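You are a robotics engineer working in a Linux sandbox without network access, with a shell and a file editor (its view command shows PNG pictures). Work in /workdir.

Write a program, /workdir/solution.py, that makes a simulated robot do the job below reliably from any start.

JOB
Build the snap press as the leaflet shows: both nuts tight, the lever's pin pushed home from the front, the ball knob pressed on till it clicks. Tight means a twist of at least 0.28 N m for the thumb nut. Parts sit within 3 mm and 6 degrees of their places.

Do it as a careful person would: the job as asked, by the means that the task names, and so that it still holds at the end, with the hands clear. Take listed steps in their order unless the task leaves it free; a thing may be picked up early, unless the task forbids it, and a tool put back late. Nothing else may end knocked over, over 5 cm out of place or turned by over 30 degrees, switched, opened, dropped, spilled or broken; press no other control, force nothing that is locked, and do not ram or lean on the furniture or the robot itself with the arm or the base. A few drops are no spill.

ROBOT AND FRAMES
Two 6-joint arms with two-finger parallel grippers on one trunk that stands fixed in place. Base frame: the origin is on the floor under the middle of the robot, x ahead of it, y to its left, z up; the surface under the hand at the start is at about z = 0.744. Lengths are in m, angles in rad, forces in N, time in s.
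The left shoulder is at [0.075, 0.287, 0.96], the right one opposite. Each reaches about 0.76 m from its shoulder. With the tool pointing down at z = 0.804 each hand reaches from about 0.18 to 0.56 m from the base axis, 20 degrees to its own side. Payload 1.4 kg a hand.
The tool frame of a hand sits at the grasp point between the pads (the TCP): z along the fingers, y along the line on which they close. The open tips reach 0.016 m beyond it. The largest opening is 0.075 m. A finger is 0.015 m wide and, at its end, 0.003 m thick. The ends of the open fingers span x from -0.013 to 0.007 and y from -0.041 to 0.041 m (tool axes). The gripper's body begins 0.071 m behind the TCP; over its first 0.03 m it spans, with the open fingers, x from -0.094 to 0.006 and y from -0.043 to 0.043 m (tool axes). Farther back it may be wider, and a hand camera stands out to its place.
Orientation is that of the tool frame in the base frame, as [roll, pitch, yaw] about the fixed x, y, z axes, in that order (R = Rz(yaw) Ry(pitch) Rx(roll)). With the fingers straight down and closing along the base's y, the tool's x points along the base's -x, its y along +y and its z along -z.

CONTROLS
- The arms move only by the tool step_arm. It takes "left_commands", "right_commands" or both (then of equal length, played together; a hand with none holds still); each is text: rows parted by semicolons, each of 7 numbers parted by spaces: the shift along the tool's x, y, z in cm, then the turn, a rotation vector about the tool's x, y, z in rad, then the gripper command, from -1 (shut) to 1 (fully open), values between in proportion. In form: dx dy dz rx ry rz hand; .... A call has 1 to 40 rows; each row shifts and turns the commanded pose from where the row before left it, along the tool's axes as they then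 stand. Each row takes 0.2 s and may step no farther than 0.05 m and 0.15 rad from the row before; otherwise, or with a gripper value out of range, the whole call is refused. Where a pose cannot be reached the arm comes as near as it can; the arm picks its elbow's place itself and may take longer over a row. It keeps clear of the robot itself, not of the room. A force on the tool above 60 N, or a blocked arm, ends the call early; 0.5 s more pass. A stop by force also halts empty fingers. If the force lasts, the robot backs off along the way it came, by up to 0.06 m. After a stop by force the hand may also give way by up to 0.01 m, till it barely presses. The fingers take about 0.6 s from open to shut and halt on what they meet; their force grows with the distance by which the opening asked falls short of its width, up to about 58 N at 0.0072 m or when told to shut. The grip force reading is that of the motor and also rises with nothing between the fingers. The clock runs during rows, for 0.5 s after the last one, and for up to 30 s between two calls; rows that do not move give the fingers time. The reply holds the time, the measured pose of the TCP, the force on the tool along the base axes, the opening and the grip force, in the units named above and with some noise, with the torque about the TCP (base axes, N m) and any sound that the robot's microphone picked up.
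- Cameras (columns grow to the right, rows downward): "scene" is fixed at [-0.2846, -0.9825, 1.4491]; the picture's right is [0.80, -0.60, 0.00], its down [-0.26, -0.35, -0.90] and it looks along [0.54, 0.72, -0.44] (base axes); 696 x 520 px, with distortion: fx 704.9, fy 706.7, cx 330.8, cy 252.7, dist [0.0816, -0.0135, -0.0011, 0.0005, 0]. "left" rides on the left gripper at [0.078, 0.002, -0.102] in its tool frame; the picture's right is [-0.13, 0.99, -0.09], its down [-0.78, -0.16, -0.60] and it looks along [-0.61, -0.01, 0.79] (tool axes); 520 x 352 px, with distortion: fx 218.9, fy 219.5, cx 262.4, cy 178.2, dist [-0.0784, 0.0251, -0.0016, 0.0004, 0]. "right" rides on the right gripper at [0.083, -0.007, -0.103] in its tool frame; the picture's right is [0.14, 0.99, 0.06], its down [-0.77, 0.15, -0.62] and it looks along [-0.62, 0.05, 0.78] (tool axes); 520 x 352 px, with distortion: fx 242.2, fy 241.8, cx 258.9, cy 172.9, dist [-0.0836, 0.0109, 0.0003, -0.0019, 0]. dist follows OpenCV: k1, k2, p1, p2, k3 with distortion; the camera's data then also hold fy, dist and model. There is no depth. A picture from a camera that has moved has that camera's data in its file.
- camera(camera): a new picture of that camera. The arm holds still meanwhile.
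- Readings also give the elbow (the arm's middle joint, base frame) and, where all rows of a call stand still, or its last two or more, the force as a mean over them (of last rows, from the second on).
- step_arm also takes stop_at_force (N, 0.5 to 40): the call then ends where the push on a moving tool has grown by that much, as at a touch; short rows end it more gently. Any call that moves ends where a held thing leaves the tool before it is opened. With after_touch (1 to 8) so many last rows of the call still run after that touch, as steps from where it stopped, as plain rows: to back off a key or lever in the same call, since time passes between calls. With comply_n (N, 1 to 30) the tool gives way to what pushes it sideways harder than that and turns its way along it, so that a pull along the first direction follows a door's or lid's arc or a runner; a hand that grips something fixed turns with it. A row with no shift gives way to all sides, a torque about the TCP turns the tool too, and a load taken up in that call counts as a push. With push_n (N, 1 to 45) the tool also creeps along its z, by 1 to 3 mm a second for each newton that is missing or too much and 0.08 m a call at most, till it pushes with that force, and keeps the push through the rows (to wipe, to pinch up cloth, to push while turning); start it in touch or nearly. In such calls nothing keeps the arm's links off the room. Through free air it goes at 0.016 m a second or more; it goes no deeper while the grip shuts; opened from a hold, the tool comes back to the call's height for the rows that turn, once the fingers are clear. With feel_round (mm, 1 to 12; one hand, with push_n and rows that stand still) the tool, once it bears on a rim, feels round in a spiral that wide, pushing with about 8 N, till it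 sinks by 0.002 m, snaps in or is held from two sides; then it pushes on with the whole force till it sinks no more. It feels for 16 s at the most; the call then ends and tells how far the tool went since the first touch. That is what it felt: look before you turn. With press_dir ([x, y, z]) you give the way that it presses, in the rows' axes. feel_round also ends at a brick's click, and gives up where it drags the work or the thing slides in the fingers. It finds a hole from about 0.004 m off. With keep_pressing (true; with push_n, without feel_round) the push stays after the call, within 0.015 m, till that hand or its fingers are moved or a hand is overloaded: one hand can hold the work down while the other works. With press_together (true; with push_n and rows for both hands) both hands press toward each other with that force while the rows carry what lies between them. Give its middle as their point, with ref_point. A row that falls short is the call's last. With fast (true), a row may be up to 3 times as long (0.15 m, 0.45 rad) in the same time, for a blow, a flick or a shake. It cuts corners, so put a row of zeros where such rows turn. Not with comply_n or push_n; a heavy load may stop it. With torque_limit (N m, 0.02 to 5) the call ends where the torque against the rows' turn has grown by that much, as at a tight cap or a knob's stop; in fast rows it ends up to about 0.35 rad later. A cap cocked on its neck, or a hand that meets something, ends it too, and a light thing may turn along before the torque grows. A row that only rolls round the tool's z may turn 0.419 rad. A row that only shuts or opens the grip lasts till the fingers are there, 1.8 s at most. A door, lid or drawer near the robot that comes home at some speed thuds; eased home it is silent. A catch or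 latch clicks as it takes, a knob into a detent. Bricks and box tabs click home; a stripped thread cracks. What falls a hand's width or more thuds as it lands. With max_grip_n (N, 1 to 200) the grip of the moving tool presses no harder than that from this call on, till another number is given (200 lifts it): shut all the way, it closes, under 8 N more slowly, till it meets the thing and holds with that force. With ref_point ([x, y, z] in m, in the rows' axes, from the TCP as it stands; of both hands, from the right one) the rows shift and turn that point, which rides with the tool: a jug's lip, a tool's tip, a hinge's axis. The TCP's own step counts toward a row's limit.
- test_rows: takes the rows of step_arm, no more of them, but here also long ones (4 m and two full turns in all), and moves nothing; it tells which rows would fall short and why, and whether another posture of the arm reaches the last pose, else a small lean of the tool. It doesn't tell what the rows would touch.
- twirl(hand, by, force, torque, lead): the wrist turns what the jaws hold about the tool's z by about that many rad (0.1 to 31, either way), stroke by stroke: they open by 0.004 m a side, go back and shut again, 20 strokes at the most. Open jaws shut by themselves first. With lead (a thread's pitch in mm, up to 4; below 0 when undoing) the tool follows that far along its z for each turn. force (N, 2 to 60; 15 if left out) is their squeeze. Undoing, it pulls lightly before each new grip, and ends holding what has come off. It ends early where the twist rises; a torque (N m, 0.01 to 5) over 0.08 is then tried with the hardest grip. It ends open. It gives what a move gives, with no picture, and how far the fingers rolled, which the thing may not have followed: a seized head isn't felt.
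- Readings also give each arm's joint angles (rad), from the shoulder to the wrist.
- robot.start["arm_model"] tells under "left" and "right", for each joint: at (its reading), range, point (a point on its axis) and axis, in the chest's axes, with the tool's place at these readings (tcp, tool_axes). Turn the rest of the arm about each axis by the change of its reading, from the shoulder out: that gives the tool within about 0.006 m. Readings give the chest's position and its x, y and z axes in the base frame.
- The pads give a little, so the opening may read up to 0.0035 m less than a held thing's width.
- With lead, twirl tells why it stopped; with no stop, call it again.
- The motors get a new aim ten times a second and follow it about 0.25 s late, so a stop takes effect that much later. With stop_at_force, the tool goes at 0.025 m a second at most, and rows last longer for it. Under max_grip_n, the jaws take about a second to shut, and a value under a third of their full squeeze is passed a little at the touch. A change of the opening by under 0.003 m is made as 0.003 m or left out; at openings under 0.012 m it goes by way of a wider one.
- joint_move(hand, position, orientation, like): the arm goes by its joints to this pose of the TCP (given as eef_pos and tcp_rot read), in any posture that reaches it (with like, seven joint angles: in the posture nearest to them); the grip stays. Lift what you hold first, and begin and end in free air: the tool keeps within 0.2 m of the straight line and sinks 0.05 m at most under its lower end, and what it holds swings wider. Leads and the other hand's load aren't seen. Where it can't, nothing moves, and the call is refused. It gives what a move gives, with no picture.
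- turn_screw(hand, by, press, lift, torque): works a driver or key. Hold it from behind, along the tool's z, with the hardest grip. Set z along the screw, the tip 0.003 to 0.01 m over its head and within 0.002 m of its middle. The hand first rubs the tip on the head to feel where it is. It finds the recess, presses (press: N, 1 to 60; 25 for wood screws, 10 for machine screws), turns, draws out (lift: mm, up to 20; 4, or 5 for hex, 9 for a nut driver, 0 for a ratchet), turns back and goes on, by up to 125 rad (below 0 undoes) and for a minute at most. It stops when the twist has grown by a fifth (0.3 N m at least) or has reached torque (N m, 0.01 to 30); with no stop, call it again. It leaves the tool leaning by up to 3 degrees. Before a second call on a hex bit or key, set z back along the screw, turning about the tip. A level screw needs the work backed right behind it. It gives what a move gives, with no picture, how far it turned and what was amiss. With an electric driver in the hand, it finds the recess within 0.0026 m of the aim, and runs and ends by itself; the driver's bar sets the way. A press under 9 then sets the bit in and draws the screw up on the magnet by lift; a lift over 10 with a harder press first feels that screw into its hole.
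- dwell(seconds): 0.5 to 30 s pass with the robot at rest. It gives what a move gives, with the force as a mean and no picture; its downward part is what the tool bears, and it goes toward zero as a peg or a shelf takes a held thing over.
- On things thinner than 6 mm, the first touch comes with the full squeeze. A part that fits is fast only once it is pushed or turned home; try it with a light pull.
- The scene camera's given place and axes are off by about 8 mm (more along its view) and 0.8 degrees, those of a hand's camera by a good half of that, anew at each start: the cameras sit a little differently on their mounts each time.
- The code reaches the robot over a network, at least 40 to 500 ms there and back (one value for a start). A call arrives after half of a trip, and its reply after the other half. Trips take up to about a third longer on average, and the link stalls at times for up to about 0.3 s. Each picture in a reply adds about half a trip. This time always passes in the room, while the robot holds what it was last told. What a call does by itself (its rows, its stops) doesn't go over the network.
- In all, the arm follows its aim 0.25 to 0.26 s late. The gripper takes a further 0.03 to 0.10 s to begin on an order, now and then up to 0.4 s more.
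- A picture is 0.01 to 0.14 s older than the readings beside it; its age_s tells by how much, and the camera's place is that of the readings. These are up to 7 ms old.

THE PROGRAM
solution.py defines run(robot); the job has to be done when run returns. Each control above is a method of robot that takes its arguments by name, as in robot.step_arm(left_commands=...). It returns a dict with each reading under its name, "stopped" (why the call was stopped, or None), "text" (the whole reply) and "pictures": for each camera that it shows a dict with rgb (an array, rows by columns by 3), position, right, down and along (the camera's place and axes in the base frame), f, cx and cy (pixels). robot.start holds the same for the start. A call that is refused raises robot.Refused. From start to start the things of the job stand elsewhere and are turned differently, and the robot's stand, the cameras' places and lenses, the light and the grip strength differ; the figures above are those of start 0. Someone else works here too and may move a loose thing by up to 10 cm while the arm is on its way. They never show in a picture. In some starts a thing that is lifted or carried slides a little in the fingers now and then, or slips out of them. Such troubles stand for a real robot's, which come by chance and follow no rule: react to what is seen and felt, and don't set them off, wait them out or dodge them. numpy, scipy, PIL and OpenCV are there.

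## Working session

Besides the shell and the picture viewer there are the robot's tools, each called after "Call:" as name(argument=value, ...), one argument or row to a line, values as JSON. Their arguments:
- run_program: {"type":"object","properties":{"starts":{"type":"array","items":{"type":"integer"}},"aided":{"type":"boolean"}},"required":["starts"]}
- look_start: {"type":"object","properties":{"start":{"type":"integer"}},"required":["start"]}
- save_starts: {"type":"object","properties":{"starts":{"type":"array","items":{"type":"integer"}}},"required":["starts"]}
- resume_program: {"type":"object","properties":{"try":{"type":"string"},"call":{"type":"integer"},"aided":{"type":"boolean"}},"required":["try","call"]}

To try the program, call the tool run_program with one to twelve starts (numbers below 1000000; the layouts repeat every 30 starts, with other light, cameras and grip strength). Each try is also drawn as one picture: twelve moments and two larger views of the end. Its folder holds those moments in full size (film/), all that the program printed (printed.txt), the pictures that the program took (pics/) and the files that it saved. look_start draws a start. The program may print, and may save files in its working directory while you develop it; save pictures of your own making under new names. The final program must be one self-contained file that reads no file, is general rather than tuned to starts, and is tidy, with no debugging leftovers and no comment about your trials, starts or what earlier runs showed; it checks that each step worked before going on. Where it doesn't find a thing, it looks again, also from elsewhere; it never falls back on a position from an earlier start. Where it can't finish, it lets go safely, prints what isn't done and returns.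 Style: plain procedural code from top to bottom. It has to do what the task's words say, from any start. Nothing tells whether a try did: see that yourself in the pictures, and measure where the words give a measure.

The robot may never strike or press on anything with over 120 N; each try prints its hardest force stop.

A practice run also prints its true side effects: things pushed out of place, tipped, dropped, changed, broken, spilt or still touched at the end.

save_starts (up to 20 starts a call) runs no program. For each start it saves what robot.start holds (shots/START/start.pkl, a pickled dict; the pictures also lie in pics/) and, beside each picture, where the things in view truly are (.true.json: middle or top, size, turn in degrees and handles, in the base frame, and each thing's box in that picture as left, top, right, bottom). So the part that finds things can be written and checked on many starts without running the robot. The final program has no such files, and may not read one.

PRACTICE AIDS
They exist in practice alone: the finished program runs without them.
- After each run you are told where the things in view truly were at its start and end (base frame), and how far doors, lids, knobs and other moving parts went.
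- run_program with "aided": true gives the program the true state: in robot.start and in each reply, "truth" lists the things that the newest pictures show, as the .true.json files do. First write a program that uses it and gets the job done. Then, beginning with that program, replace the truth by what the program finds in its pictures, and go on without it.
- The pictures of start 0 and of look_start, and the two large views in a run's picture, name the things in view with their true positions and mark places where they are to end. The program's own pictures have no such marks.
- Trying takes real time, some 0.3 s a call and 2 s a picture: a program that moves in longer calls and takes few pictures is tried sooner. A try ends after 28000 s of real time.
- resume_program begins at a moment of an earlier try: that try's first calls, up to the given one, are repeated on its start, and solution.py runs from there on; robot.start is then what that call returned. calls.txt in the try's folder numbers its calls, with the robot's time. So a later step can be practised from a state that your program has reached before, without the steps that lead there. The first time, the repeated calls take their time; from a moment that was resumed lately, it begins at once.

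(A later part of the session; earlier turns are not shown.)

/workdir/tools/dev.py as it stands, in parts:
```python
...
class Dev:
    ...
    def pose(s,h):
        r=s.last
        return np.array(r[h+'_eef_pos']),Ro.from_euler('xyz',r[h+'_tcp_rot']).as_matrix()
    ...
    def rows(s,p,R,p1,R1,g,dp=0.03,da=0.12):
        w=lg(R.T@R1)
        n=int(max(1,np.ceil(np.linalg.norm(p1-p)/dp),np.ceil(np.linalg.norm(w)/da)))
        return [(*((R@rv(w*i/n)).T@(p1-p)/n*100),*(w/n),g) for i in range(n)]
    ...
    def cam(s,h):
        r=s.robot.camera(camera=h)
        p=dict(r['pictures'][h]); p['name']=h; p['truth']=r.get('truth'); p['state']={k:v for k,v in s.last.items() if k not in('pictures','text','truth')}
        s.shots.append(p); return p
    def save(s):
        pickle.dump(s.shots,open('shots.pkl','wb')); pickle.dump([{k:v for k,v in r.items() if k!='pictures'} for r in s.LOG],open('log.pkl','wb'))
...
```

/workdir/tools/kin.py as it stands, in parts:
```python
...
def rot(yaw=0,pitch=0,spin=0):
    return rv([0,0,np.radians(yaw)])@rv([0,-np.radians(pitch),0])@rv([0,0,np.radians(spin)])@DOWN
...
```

View /workdir/view/a.png

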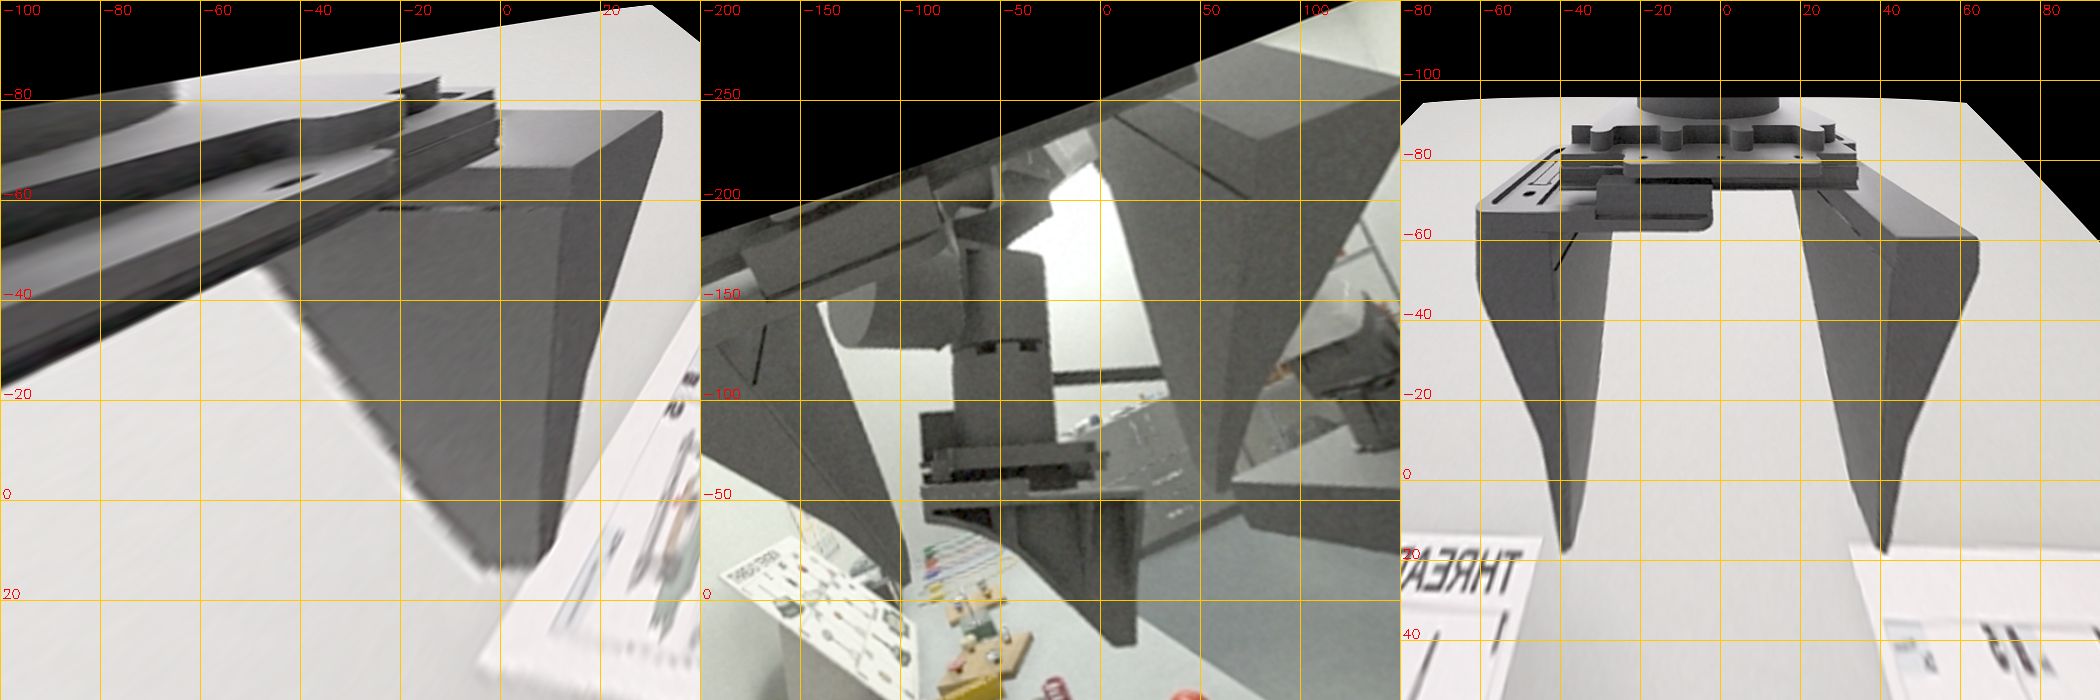

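```bash
cd /workdir
cat > solution.py <<'E'
import sys; sys.path.insert(0,'/workdir/tools')
from dev import *
def run(robot):
    D=Dev(robot); H=('left','right'); c={h:D.pose(h) for h in H}
    def both(**aim):
        R={}
        for h,(p,Q,g) in aim.items():
            p=np.array(p,float); R[h]=D.rows(*c[h],p,Q,g,0.04,0.14); c[h]=(p,Q)
        n=max(map(len,R.values()))+2
        D.last=robot.step_arm(**{h+'_commands':';'.join(' '.join('%.5f'%v for v in x) for x in r+[(0,0,0,0,0,0,r[0][6])]*(n-len(r))) for h,r in R.items()})
        if 'reach' in D.last['text'] or D.last['stopped']: print('trouble',aim)
    def V(h,x,y,z,yaw,pitch,g=-.9):
        k=1 if h=='left' else -1
        return [x,k*y,z],rot(k*yaw,pitch),g
    for v in((0.32,0.28,1.0,0,0,1),(0.42,0.36,0.98,10,8,1),(0.5,0.33,0.97,0,18),(0.45,0.22,0.97,-60,15),(0.36,0.2,0.98,-30,5)):
        both(**{h:V(h,*v) for h in H})
        for h in H: D.cam(h)
    for h,o in(H,H[::-1]):
        both(**{h:V(h,0.39,0.03,0.95,0,15),o:V(o,0.3,0.32,1.0,0,0)}); D.cam(h)
    D.cam('scene')
    D.save()
E
```

```text
(no output)
```

Call:
run_program(
  starts=[0,1,2,3,4,5,6,7,8,9,10,11],
  aided=true,
)

```text
start 0: the program ran to its end; ended at 19 s after 20 calls; force stops 0; side effects: none; picture: runs/010_start0/film.png
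truly, at the start (base frame, m): die table middle [0.597, 0.305, 0.751], turned -5.0 degrees; edge fence middle [0.438, -0.405, 0.757], turned 146.0 degrees; lower die middle [0.462, -0.139, 0.778], turned -177.0 degrees; return spring middle [0.35, -0.187, 0.791], turned -85.0 degrees; return spring middle [0.359, -0.294, 0.791], turned -85.0 degrees; guide bar middle [0.271, 0.33, 0.768], turned 93.0 degrees; ram middle [0.437, -0.247, 0.796], turned -131.0 degrees; press head middle [0.529, 0.374, 0.758], turned 97.0 degrees; press lever middle [0.356, 0.339, 0.771], turned 48.0 degrees; pivot pin middle [0.45, -0.193, 0.772], turned -35.0 degrees; thumb nut middle [0.355, -0.24, 0.773], turned -68.0 degrees; thumb nut middle [0.364, -0.347, 0.773], turned -134.0 degrees; ball knob middle [0.293, -0.218, 0.759], turned -75.0 degrees; peg board middle [0.357, -0.267, 0.758], turned -85.0 degrees; pin rack middle [0.45, -0.193, 0.761], turned -103.0 degrees; parts board middle [0.366, 0.322, 0.753], turned -85.0 degrees
truly, at the end (base frame, m): die table middle [0.597, 0.305, 0.751], turned -5.0 degrees; edge fence middle [0.438, -0.405, 0.757], turned 146.0 degrees; lower die middle [0.462, -0.139, 0.778], turned -177.0 degrees; return spring middle [0.35, -0.187, 0.791], turned -85.0 degrees; return spring middle [0.359, -0.294, 0.791], turned -85.0 degrees; guide bar middle [0.271, 0.33, 0.768], turned 93.0 degrees; ram middle [0.437, -0.247, 0.796], turned -131.0 degrees; press head middle [0.529, 0.374, 0.758], turned 97.0 degrees; press lever middle [0.356, 0.339, 0.771], turned 48.0 degrees; pivot pin middle [0.45, -0.193, 0.772], turned -35.0 degrees; thumb nut middle [0.355, -0.24, 0.773], turned -68.0 degrees; thumb nut middle [0.364, -0.347, 0.773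], turned -134.0 degrees; ball knob middle [0.293, -0.218, 0.759], turned -75.0 degrees; leaflet middle [0.605, 0.029, 0.871], turned -89.0 degrees; pin rack middle [0.45, -0.193, 0.761], turned -103.0 degrees; parts board middle [0.366, 0.322, 0.753], turned -85.0 degrees

start 1: the program ran to its end; ended at 20 s after 20 calls; force stops 0; side effects: none; picture: runs/010_start1/film.png
truly, at the start (base frame, m): die table middle [0.696, 0.461, 0.74], turned 12.0 degrees; edge fence middle [0.77, -0.101, 0.747], turned 31.0 degrees; lower die middle [0.593, -0.131, 0.768], turned 127.0 degrees; return spring middle [0.47, -0.046, 0.782], turned -81.0 degrees; return spring middle [0.486, -0.157, 0.782], turned -81.0 degrees; guide bar middle [0.33, 0.428, 0.758], turned -80.0 degrees; ram middle [0.574, -0.245, 0.787], turned 176.0 degrees; press head middle [0.4, 0.187, 0.772], turned -50.0 degrees; press lever middle [0.443, 0.444, 0.761], turned 126.0 degrees; pivot pin middle [0.583, -0.188, 0.763], turned -139.0 degrees; thumb nut middle [0.478, -0.102, 0.764], turned 85.0 degrees; thumb nut middle [0.495, -0.212, 0.764], turned -119.0 degrees; ball knob middle [0.396, -0.119, 0.749], turned -78.0 degrees; cone spring middle [0.475, -0.435, 0.765], turned -102.0 degrees; tension disc middle [0.487, -0.381, 0.759], turned -102.0 degrees; tension nut middle [0.533, -0.448, 0.763], turned -102.0 degrees
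truly, at the end (base frame, m): die table middle [0.696, 0.461, 0.74], turned 12.0 degrees; edge fence middle [0.77, -0.101, 0.747], turned 31.0 degrees; lower die middle [0.593, -0.131, 0.768], turned 127.0 degrees; return spring middle [0.47, -0.046, 0.782], turned -81.0 degrees; return spring middle [0.486, -0.157, 0.782], turned -81.0 degrees; guide bar middle [0.33, 0.428, 0.758], turned -80.0 degrees; ram middle [0.574, -0.245, 0.787], turned 176.0 degrees; press head middle [0.4, 0.187, 0.772], turned -50.0 degrees; press lever middle [0.443, 0.444, 0.761], turned 126.0 degrees; pivot pin middle [0.583, -0.188, 0.763], turned -139.0 degrees; thumb nut middle [0.478, -0.102, 0.764], turned 85.0 degrees; thumb nut middle [0.495, -0.212, 0.764], turned -119.0 degrees; ball knob middle [0.396, -0.119, 0.749], turned -78.0 degrees; peg board middle [0.482, -0.129, 0.748], turned -81.0 degrees; parts board middle [0.437, 0.427, 0.743], turned -80.0 degrees; pin rack middle [0.583, -0.188, 0.751], turned -100.0 degrees

start 2: the program ran to its end; ended at 25 s after 20 calls; force stops 0; side effects: none; picture: runs/010_start2/film.png
truly, at the start (base frame, m): die table middle [0.451, 0.172, 0.752], turned -159.0 degrees; edge fence middle [0.556, -0.412, 0.759], turned -179.0 degrees; lower die middle [0.55, -0.139, 0.78], turned -171.0 degrees; return spring middle [0.434, -0.124, 0.794], turned -70.0 degrees; return spring middle [0.472, -0.229, 0.794], turned -70.0 degrees; guide bar middle [0.388, 0.337, 0.769], turned -89.0 degrees; ram middle [0.583, -0.25, 0.799], turned -10.0 degrees; press head middle [0.614, 0.387, 0.774], turned -74.0 degrees; press lever middle [0.46, 0.355, 0.772], turned -89.0 degrees; pivot pin middle [0.567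, -0.195, 0.775], turned -4.0 degrees; thumb nut middle [0.453, -0.176, 0.776], turned 80.0 degrees; thumb nut middle [0.491, -0.281, 0.776], turned 68.0 degrees; ball knob middle [0.381, -0.209, 0.761], turned -163.0 degrees; peg board middle [0.462, -0.202, 0.76], turned -70.0 degrees; pin rack middle [0.567, -0.195, 0.763], turned -74.0 degrees; parts board middle [0.468, 0.339, 0.754], turned -89.0 degrees
truly, at the end (base frame, m): die table middle [0.451, 0.172, 0.752], turned -159.0 degrees; edge fence middle [0.556, -0.412, 0.759], turned -179.0 degrees; lower die middle [0.55, -0.139, 0.78], turned -171.0 degrees; return spring middle [0.434, -0.124, 0.794], turned -70.0 degrees; return spring middle [0.472, -0.229, 0.794], turned -70.0 degrees; guide bar middle [0.388, 0.337, 0.769], turned -89.0 degrees; ram middle [0.583, -0.25, 0.799], turned -10.0 degrees; press head middle [0.614, 0.387, 0.774], turned -74.0 degrees; press lever middle [0.46, 0.355, 0.772], turned -89.0 degrees; pivot pin middle [0.567, -0.195, 0.775], turned -4.0 degrees; thumb nut middle [0.453, -0.176, 0.776], turned 80.0 degrees; thumb nut middle [0.491, -0.281, 0.776], turned 68.0 degrees; ball knob middle [0.381, -0.209, 0.761], turned -163.0 degrees; peg board middle [0.462, -0.202, 0.76], turned -70.0 degrees; parts board middle [0.468, 0.339, 0.754], turned -89.0 degrees; pin rack middle [0.567, -0.195, 0.763], turned -74.0 degrees

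start 3: the program ran to its end; ended at 22 s after 20 calls; force stops 0; side effects: none; picture: runs/010_start3/film.png
truly, at the start (base frame, m): die table middle [0.322, 0.197, 0.757], turned -96.0 degrees; edge fence middle [0.345, -0.054, 0.763], turned -124.0 degrees; lower die middle [0.51, -0.117, 0.784], turned -6.0 degrees; return spring middle [0.428, -0.086, 0.798], turned -86.0 degrees; return spring middle [0.435, -0.196, 0.798], turned -86.0 degrees; guide bar middle [0.288, 0.389, 0.774], turned -76.0 degrees; ram middle [0.534, -0.228, 0.803], turned -112.0 degrees; press head middle [0.392, 0.152, 0.796], turned -75.0 degrees; press lever middle [0.369, 0.434, 0.776], turned -76.0 degrees; pivot pin middle [0.522, -0.172, 0.779], turned -71.0 degrees; thumb nut middle [0.431, -0.141, 0.78], turned 23.0 degrees; thumb nut middle [0.438, -0.251, 0.78], turned -114.0 degrees; ball knob middle [0.367, -0.126, 0.765], turned -81.0 degrees; peg board middle [0.433, -0.168, 0.764], turned -86.0 degrees; tension disc middle [0.422, -0.383, 0.775], turned -82.0 degrees; pin rack middle [0.522, -0.172, 0.767], turned -78.0 degrees
truly, at the end (base frame, m): die table middle [0.322, 0.197, 0.757], turned -96.0 degrees; edge fence middle [0.345, -0.054, 0.763], turned -124.0 degrees; lower die middle [0.51, -0.117, 0.784], turned -6.0 degrees; return spring middle [0.428, -0.086, 0.798], turned -86.0 degrees; return spring middle [0.435, -0.196, 0.798], turned -86.0 degrees; guide bar middle [0.288, 0.389, 0.774], turned -76.0 degrees; ram middle [0.534, -0.228, 0.803], turned -112.0 degrees; press head middle [0.392, 0.152, 0.796], turned -75.0 degrees; press lever middle [0.369, 0.434, 0.776], turned -76.0 degrees; pivot pin middle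 [0.522, -0.172, 0.779], turned -71.0 degrees; thumb nut middle [0.431, -0.141, 0.78], turned 23.0 degrees; thumb nut middle [0.438, -0.251, 0.78], turned -114.0 degrees; ball knob middle [0.367, -0.126, 0.765], turned -81.0 degrees; peg board middle [0.433, -0.168, 0.764], turned -86.0 degrees; pin rack middle [0.522, -0.172, 0.767], turned -78.0 degrees; parts board middle [0.37, 0.409, 0.759], turned -76.0 degrees

start 4: the program ran to its end; ended at 16 s after 20 calls; force stops 0; side effects: none; picture: runs/010_start4/film.png
truly, at the start (base frame, m): die table middle [0.772, 0.32, 0.738], turned 53.0 degrees; edge fence middle [0.624, -0.344, 0.744], turned 57.0 degrees; lower die middle [0.554, -0.257, 0.765], turned -144.0 degrees; return spring middle [0.45, -0.207, 0.778], turned -99.0 degrees; return spring middle [0.432, -0.314, 0.778], turned -99.0 degrees; guide bar middle [0.429, 0.3, 0.755], turned -91.0 degrees; ram middle [0.545, -0.369, 0.783], turned 31.0 degrees; press head middle [0.466, 0.158, 0.77], turned 83.0 degrees; press lever middle [0.517, 0.281, 0.758], turned 136.0 degrees; pivot pin middle [0.55, -0.313, 0.759], turned -89.0 degrees; thumb nut middle [0.441, -0.261, 0.76], turned 59.0 degrees; thumb nut middle [0.424, -0.367, 0.76], turned 101.0 degrees; ball knob middle [0.371, -0.185, 0.746], turned -110.0 degrees; peg board middle [0.437, -0.287, 0.745], turned -99.0 degrees; pin rack middle [0.55, -0.313, 0.748], turned -94.0 degrees; tension disc middle [0.43, -0.508, 0.758], turned -119.0 degrees
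truly, at the end (base frame, m): die table middle [0.772, 0.32, 0.738], turned 53.0 degrees; edge fence middle [0.624, -0.344, 0.744], turned 57.0 degrees; lower die middle [0.554, -0.257, 0.765], turned -144.0 degrees; return spring middle [0.45, -0.207, 0.778], turned -99.0 degrees; return spring middle [0.432, -0.314, 0.778], turned -99.0 degrees; guide bar middle [0.429, 0.3, 0.755], turned -91.0 degrees; ram middle [0.545, -0.369, 0.783], turned 31.0 degrees; press head middle [0.466, 0.158, 0.77], turned 83.0 degrees; press lever middle [0.517, 0.281, 0.758], turned 136.0 degrees; pivot pin middle [0.55, -0.313, 0.759], turned -89.0 degrees; thumb nut middle [0.441, -0.261, 0.76], turned 59.0 degrees; thumb nut middle [0.424, -0.367, 0.76], turned 101.0 degrees; ball knob middle [0.371, -0.185, 0.746], turned -110.0 degrees; peg board middle [0.437, -0.287, 0.745], turned -99.0 degrees; parts board middle [0.518, 0.262, 0.74], turned -102.0 degrees; leaflet middle [0.729, -0.055, 0.873], turned -95.0 degrees

start 5: the program ran to its end; ended at 22 s after 20 calls; force stops 0; side effects: none; picture: runs/010_start5/film.png
truly, at the start (base frame, m): die table middle [0.73, 0.428, 0.744], turned 178.0 degrees; edge fence middle [0.337, -0.399, 0.75], turned 130.0 degrees; lower die middle [0.516, -0.176, 0.77], turned 54.0 degrees; return spring middle [0.434, -0.167, 0.784], turned -95.0 degrees; return spring middle [0.424, -0.274, 0.784], turned -95.0 degrees; guide bar middle [0.395, 0.351, 0.76], turned 92.0 degrees; ram middle [0.521, -0.287, 0.789], turned -22.0 degrees; press head middle [0.429, 0.157, 0.765], turned -151.0 degrees; press lever middle [0.478, 0.368, 0.762], turned -92.0 degrees; pivot pin middle [0.519, -0.231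, 0.765], turned 46.0 degrees; thumb nut middle [0.429, -0.221, 0.766], turned -55.0 degrees; thumb nut middle [0.419, -0.328, 0.766], turned -78.0 degrees; ball knob middle [0.338, -0.164, 0.752], turned -51.0 degrees; tension disc middle [0.382, -0.505, 0.764], turned -39.0 degrees; felt washer middle [0.42, -0.457, 0.764], turned -39.0 degrees; cone spring middle [0.427, -0.541, 0.77], turned -39.0 degrees
truly, at the end (base frame, m): die table middle [0.73, 0.428, 0.744], turned 178.0 degrees; lower die middle [0.516, -0.176, 0.77], turned 54.0 degrees; return spring middle [0.434, -0.167, 0.784], turned -95.0 degrees; return spring middle [0.424, -0.274, 0.784], turned -95.0 degrees; guide bar middle [0.395, 0.351, 0.76], turned 92.0 degrees; ram middle [0.521, -0.287, 0.789], turned -22.0 degrees; press head middle [0.429, 0.157, 0.765], turned -151.0 degrees; press lever middle [0.478, 0.368, 0.762], turned -92.0 degrees; pivot pin middle [0.519, -0.231, 0.765], turned 46.0 degrees; thumb nut middle [0.429, -0.221, 0.766], turned -55.0 degrees; thumb nut middle [0.419, -0.328, 0.766], turned -78.0 degrees; ball knob middle [0.338, -0.164, 0.752], turned -51.0 degrees; peg board middle [0.427, -0.248, 0.751], turned -95.0 degrees; parts board middle [0.473, 0.347, 0.746], turned -92.0 degrees; pin rack middle [0.519, -0.231, 0.754], turned -87.0 degrees; leaflet middle [0.696, 0.034, 0.874], turned -93.0 degrees

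start 6: the program ran to its end; ended at 22 s after 20 calls; force stops 0; side effects: none; picture: runs/010_start6/film.png
truly, at the start (base frame, m): die table middle [0.628, 0.377, 0.741], turned -50.0 degrees; edge fence middle [0.319, -0.406, 0.747], turned -144.0 degrees; lower die middle [0.464, -0.142, 0.769], turned 92.0 degrees; return spring middle [0.382, -0.143, 0.783], turned -91.0 degrees; return spring middle [0.38, -0.254, 0.783], turned -91.0 degrees; guide bar middle [0.377, 0.321, 0.757], turned 102.0 degrees; ram middle [0.458, -0.257, 0.788], turned 65.0 degrees; press head middle [0.333, 0.115, 0.773], turned -57.0 degrees; press lever middle [0.443, 0.374, 0.76], turned -82.0 degrees; pivot pin middle [0.461, -0.199, 0.763], turned -118.0 degrees; thumb nut middle [0.381, -0.199, 0.764], turned -54.0 degrees; thumb nut middle [0.379, -0.31, 0.764], turned 119.0 degrees; ball knob middle [0.306, -0.145, 0.749], turned 178.0 degrees; cone spring middle [0.345, -0.537, 0.768], turned -97.0 degrees; tension disc middle [0.352, -0.478, 0.762], turned -97.0 degrees; tension nut middle [0.408, -0.545, 0.766], turned -97.0 degrees
truly, at the end (base frame, m): die table middle [0.628, 0.377, 0.741], turned -50.0 degrees; edge fence middle [0.319, -0.406, 0.747], turned -144.0 degrees; lower die middle [0.464, -0.142, 0.769], turned 92.0 degrees; return spring middle [0.382, -0.143, 0.783], turned -91.0 degrees; return spring middle [0.38, -0.254, 0.783], turned -91.0 degrees; guide bar middle [0.377, 0.321, 0.757], turned 102.0 degrees; ram middle [0.458, -0.257, 0.788], turned 65.0 degrees; press head middle [0.333, 0.115, 0.773], turned -57.0 degrees; press lever middle [0.443, 0.374, 0.76], turned -82.0 degrees; pivot pin middle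 [0.461, -0.199, 0.763], turned -118.0 degrees; thumb nut middle [0.381, -0.199, 0.764], turned -54.0 degrees; thumb nut middle [0.379, -0.31, 0.764], turned 119.0 degrees; ball knob middle [0.306, -0.145, 0.749], turned 178.0 degrees; pin rack middle [0.461, -0.199, 0.752], turned -93.0 degrees; leaflet middle [0.626, 0.021, 0.87], turned -91.0 degrees; peg board middle [0.381, -0.226, 0.748], turned -91.0 degrees

start 7: the program ran to its end; ended at 24 s after 20 calls; force stops 0; side effects: none; picture: runs/010_start7/film.png
truly, at the start (base frame, m): die table middle [0.662, 0.275, 0.753], turned 56.0 degrees; edge fence middle [0.654, -0.359, 0.759], turned 123.0 degrees; lower die middle [0.462, -0.236, 0.78], turned -166.0 degrees; return spring middle [0.369, -0.174, 0.793], turned -82.0 degrees; return spring middle [0.384, -0.281, 0.793], turned -82.0 degrees; guide bar middle [0.353, 0.273, 0.77], turned 84.0 degrees; ram middle [0.47, -0.347, 0.798], turned 118.0 degrees; press head middle [0.359, 0.069, 0.785], turned 43.0 degrees; press lever middle [0.45, 0.298, 0.773], turned 154.0 degrees; pivot pin middle [0.466, -0.292, 0.775], turned -85.0 degrees; thumb nut middle [0.377, -0.228, 0.775], turned 47.0 degrees; thumb nut middle [0.391, -0.335, 0.775], turned -118.0 degrees; ball knob middle [0.325, -0.29, 0.761], turned -89.0 degrees; peg board middle [0.38, -0.255, 0.76], turned -82.0 degrees; pin rack middle [0.466, -0.292, 0.763], turned -86.0 degrees; parts board middle [0.453, 0.287, 0.755], turned -84.0 degrees
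truly, at the end (base frame, m): die table middle [0.662, 0.275, 0.753], turned 56.0 degrees; edge fence middle [0.654, -0.359, 0.759], turned 123.0 degrees; lower die middle [0.462, -0.236, 0.78], turned -166.0 degrees; return spring middle [0.369, -0.174, 0.793], turned -82.0 degrees; return spring middle [0.384, -0.281, 0.793], turned -82.0 degrees; guide bar middle [0.353, 0.273, 0.77], turned 84.0 degrees; ram middle [0.47, -0.347, 0.798], turned 118.0 degrees; press head middle [0.359, 0.069, 0.785], turned 43.0 degrees; press lever middle [0.45, 0.298, 0.773], turned 154.0 degrees; pivot pin middle [0.466, -0.292, 0.775], turned -85.0 degrees; thumb nut middle [0.377, -0.228, 0.775], turned 47.0 degrees; thumb nut middle [0.391, -0.335, 0.775], turned -118.0 degrees; ball knob middle [0.325, -0.29, 0.761], turned -89.0 degrees; parts board middle [0.453, 0.287, 0.755], turned -84.0 degrees; leaflet middle [0.66, -0.009, 0.881], turned -94.0 degrees; peg board middle [0.38, -0.255, 0.76], turned -82.0 degrees

start 8: the program ran to its end; ended at 21 s after 20 calls; force stops 0; side effects: none; picture: runs/010_start8/film.png
truly, at the start (base frame, m): die table middle [0.638, 0.301, 0.752], turned -10.0 degrees; edge fence middle [0.593, -0.401, 0.758], turned -149.0 degrees; lower die middle [0.502, -0.236, 0.78], turned -93.0 degrees; return spring middle [0.422, -0.183, 0.794], turned -105.0 degrees; return spring middle [0.394, -0.29, 0.794], turned -105.0 degrees; guide bar middle [0.341, 0.297, 0.769], turned 89.0 degrees; ram middle [0.513, -0.35, 0.798], turned -127.0 degrees; press head middle [0.635, 0.297, 0.788], turned -109.0 degrees; press lever middle [0.433, 0.298, 0.772], turned 110.0 degrees; pivot pin middle [0.507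, -0.293, 0.774], turned -154.0 degrees; thumb nut middle [0.408, -0.236, 0.775], turned 44.0 degrees; thumb nut middle [0.379, -0.343, 0.775], turned -123.0 degrees; ball knob middle [0.308, -0.218, 0.76], turned -87.0 degrees; peg board middle [0.401, -0.263, 0.759], turned -105.0 degrees; parts board middle [0.425, 0.28, 0.754], turned -91.0 degrees; pin rack middle [0.507, -0.293, 0.763], turned -85.0 degrees
truly, at the end (base frame, m): die table middle [0.638, 0.301, 0.752], turned -10.0 degrees; edge fence middle [0.593, -0.401, 0.758], turned -149.0 degrees; lower die middle [0.502, -0.236, 0.78], turned -93.0 degrees; return spring middle [0.422, -0.183, 0.794], turned -105.0 degrees; return spring middle [0.394, -0.29, 0.794], turned -105.0 degrees; guide bar middle [0.341, 0.297, 0.769], turned 89.0 degrees; ram middle [0.513, -0.35, 0.798], turned -127.0 degrees; press head middle [0.635, 0.297, 0.788], turned -109.0 degrees; press lever middle [0.433, 0.298, 0.772], turned 110.0 degrees; pivot pin middle [0.507, -0.293, 0.774], turned -154.0 degrees; thumb nut middle [0.408, -0.236, 0.775], turned 44.0 degrees; thumb nut middle [0.379, -0.343, 0.775], turned -123.0 degrees; ball knob middle [0.308, -0.218, 0.76], turned -87.0 degrees; parts board middle [0.425, 0.28, 0.754], turned -91.0 degrees; leaflet middle [0.661, -0.046, 0.88], turned -89.0 degrees; peg board middle [0.401, -0.263, 0.759], turned -105.0 degrees

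start 9: the program ran to its end; ended at 20 s after 20 calls; force stops 0; side effects: none; picture: runs/010_start9/film.png
truly, at the start (base frame, m): die table middle [0.667, 0.374, 0.75], turned -124.0 degrees; edge fence middle [0.615, -0.344, 0.756], turned 72.0 degrees; lower die middle [0.527, -0.193, 0.777], turned -48.0 degrees; return spring middle [0.456, -0.166, 0.791], turned -102.0 degrees; return spring middle [0.433, -0.274, 0.791], turned -102.0 degrees; guide bar middle [0.368, 0.259, 0.766], turned -52.0 degrees; ram middle [0.526, -0.307, 0.796], turned -179.0 degrees; press head middle [0.633, 0.41, 0.771], turned 49.0 degrees; press lever middle [0.451, 0.306, 0.769], turned 178.0 degrees; pivot pin middle [0.527, -0.25, 0.772], turned -34.0 degrees; thumb nut middle [0.444, -0.22, 0.773], turned -29.0 degrees; thumb nut middle [0.421, -0.328, 0.773], turned 87.0 degrees; ball knob middle [0.342, -0.138, 0.758], turned -55.0 degrees; tension disc middle [0.409, -0.459, 0.77], turned -74.0 degrees; cone spring middle [0.426, -0.514, 0.776], turned -74.0 degrees; peg board middle [0.447, -0.478, 0.758], turned -74.0 degrees
truly, at the end (base frame, m): die table middle [0.667, 0.374, 0.75], turned -124.0 degrees; edge fence middle [0.615, -0.344, 0.756], turned 72.0 degrees; lower die middle [0.527, -0.193, 0.777], turned -48.0 degrees; return spring middle [0.456, -0.166, 0.791], turned -102.0 degrees; return spring middle [0.433, -0.274, 0.791], turned -102.0 degrees; guide bar middle [0.368, 0.259, 0.766], turned -52.0 degrees; ram middle [0.526, -0.307, 0.796], turned -179.0 degrees; press head middle [0.633, 0.41, 0.771], turned 49.0 degrees; press lever middle [0.451, 0.306, 0.769], turned 178.0 degrees; pivot pin middle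 [0.527, -0.25, 0.772], turned -34.0 degrees; thumb nut middle [0.444, -0.22, 0.773], turned -29.0 degrees; thumb nut middle [0.421, -0.328, 0.773], turned 87.0 degrees; ball knob middle [0.342, -0.138, 0.758], turned -55.0 degrees; parts board middle [0.456, 0.295, 0.751], turned -74.0 degrees; peg board middle [0.438, -0.247, 0.757], turned -102.0 degrees; pin rack middle [0.527, -0.25, 0.76], turned -91.0 degrees

start 10: the program ran to its end; ended at 17 s after 20 calls; force stops 0; side effects: none; picture: runs/010_start10/film.png
truly, at the start (base frame, m): die table middle [0.712, 0.332, 0.746], turned 93.0 degrees; edge fence middle [0.365, -0.336, 0.752], turned 91.0 degrees; lower die middle [0.565, -0.145, 0.773], turned 119.0 degrees; return spring middle [0.469, -0.201, 0.786], turned -92.0 degrees; return spring middle [0.465, -0.306, 0.786], turned -92.0 degrees; guide bar middle [0.413, 0.243, 0.763], turned 75.0 degrees; ram middle [0.571, -0.253, 0.79], turned -134.0 degrees; press head middle [0.568, 0.198, 0.785], turned 80.0 degrees; press lever middle [0.512, 0.271, 0.766], turned -98.0 degrees; pivot pin middle [0.568, -0.199, 0.767], turned 107.0 degrees; thumb nut middle [0.467, -0.254, 0.768], turned 153.0 degrees; thumb nut middle [0.463, -0.358, 0.768], turned 17.0 degrees; ball knob middle [0.385, -0.23, 0.754], turned -131.0 degrees; cone spring middle [0.444, -0.535, 0.771], turned -98.0 degrees; tension disc middle [0.451, -0.481, 0.765], turned -98.0 degrees; peg board middle [0.476, -0.512, 0.754], turned -98.0 degrees
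truly, at the end (base frame, m): die table middle [0.712, 0.332, 0.746], turned 93.0 degrees; edge fence middle [0.365, -0.336, 0.752], turned 91.0 degrees; lower die middle [0.565, -0.145, 0.773], turned 119.0 degrees; return spring middle [0.469, -0.201, 0.786], turned -92.0 degrees; return spring middle [0.465, -0.306, 0.786], turned -92.0 degrees; guide bar middle [0.413, 0.243, 0.763], turned 75.0 degrees; ram middle [0.571, -0.253, 0.79], turned -134.0 degrees; press head middle [0.568, 0.198, 0.785], turned 80.0 degrees; press lever middle [0.512, 0.271, 0.766], turned -98.0 degrees; pivot pin middle [0.568, -0.199, 0.767], turned 107.0 degrees; thumb nut middle [0.467, -0.254, 0.768], turned 153.0 degrees; thumb nut middle [0.463, -0.358, 0.768], turned 17.0 degrees; ball knob middle [0.385, -0.23, 0.754], turned -131.0 degrees; pin rack middle [0.568, -0.199, 0.757], turned -87.0 degrees; peg board middle [0.466, -0.28, 0.753], turned -92.0 degrees; parts board middle [0.508, 0.253, 0.749], turned -98.0 degrees

start 11: the program ran to its end; ended at 18 s after 20 calls; force stops 0; side effects: none; picture: runs/010_start11/film.png
truly, at the start (base frame, m): die table middle [0.464, 0.17, 0.737], turned 179.0 degrees; edge fence middle [0.453, -0.435, 0.743], turned -156.0 degrees; lower die middle [0.497, -0.199, 0.764], turned 19.0 degrees; return spring middle [0.425, -0.199, 0.778], turned -99.0 degrees; return spring middle [0.406, -0.307, 0.778], turned -99.0 degrees; guide bar middle [0.341, 0.349, 0.753], turned -67.0 degrees; ram middle [0.487, -0.313, 0.783], turned 38.0 degrees; press head middle [0.61, 0.387, 0.759], turned -20.0 degrees; press lever middle [0.424, 0.334, 0.755], turned -102.0 degrees; pivot pin middle [0.492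, -0.256, 0.759], turned -151.0 degrees; thumb nut middle [0.416, -0.253, 0.76], turned -68.0 degrees; thumb nut middle [0.397, -0.362, 0.76], turned 171.0 degrees; ball knob middle [0.342, -0.113, 0.745], turned -126.0 degrees; tension disc middle [0.397, -0.521, 0.756], turned -94.0 degrees; cone spring middle [0.394, -0.576, 0.762], turned -94.0 degrees; peg board middle [0.425, -0.551, 0.744], turned -94.0 degrees
truly, at the end (base frame, m): die table middle [0.464, 0.17, 0.737], turned 179.0 degrees; edge fence middle [0.453, -0.435, 0.743], turned -156.0 degrees; lower die middle [0.497, -0.199, 0.764], turned 19.0 degrees; return spring middle [0.425, -0.199, 0.778], turned -99.0 degrees; return spring middle [0.406, -0.307, 0.778], turned -99.0 degrees; guide bar middle [0.341, 0.349, 0.753], turned -67.0 degrees; ram middle [0.487, -0.313, 0.783], turned 38.0 degrees; press head middle [0.61, 0.387, 0.759], turned -20.0 degrees; press lever middle [0.424, 0.334, 0.755], turned -102.0 degrees; pivot pin middle [0.492, -0.256, 0.759], turned -151.0 degrees; thumb nut middle [0.416, -0.253, 0.76], turned -68.0 degrees; thumb nut middle [0.397, -0.362, 0.76], turned 171.0 degrees; ball knob middle [0.342, -0.113, 0.745], turned -126.0 degrees; parts board middle [0.423, 0.311, 0.739], turned -102.0 degrees; leaflet middle [0.66, -0.027, 0.87], turned -88.0 degrees; pin rack middle [0.492, -0.256, 0.748], turned -95.0 degrees
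```

```bash
cd /workdir; ls; ls tools runs | head -100; cat solution.py
```

```text
pics
runs
shots
solution.py
start0
tools
view
runs:
002_start1
004_start2
005_start2
006_start2
007_start2
007_start5
008_start2
009_start2
010_start0
010_start1
010_start10
010_start11
010_start2
010_start3
010_start4
010_start5
010_start6
010_start7
010_start8
010_start9

tools:
__pycache__
boxpose.py
bp2.py
crop.py
dev.py
kin.py
mont.py
shape.py
show.py
t1.py
t2.py
t3.py
t3b.py
t4.py
t5.py
t6.py
tab.py
vis0.py
import sys; sys.path.insert(0,'/workdir/tools')
from dev import *
def run(robot):
    D=Dev(robot); H=('left','right'); c={h:D.pose(h) for h in H}
    def both(**aim):
        R={}
        for h,(p,Q,g) in aim.items():
            p=np.array(p,float); R[h]=D.rows(*c[h],p,Q,g,0.04,0.14); c[h]=(p,Q)
        n=max(map(len,R.values()))+2
        D.last=robot.step_arm(**{h+'_commands':';'.join(' '.join('%.5f'%v for v in x) for x in r+[(0,0,0,0,0,0,r[0][6])]*(n-len(r))) for h,r in R.items()})
        if 'reach' in D.last['text'] or D.last['stopped']: print('trouble',aim)
    def V(h,x,y,z,yaw,pitch,g=-.9):
        k=1 if h=='left' else -1
        return [x,k*y,z],rot(k*yaw,pitch),g
    for v in((0.32,0.28,1.0,0,0,1),(0.42,0.36,0.98,10,8,1),(0.5,0.33,0.97,0,18),(0.45,0.22,0.97,-60,15),(0.36,0.2,0.98,-30,5)):
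        both(**{h:V(h,*v) for h in H})
        for h in H: D.cam(h)
    for h,o in(H,H[::-1]):
        both(**{h:V(h,0.39,0.03,0.95,0,15),o:V(o,0.3,0.32,1.0,0,0)}); D.cam(h)
    D.cam('scene')
    D.save()
```

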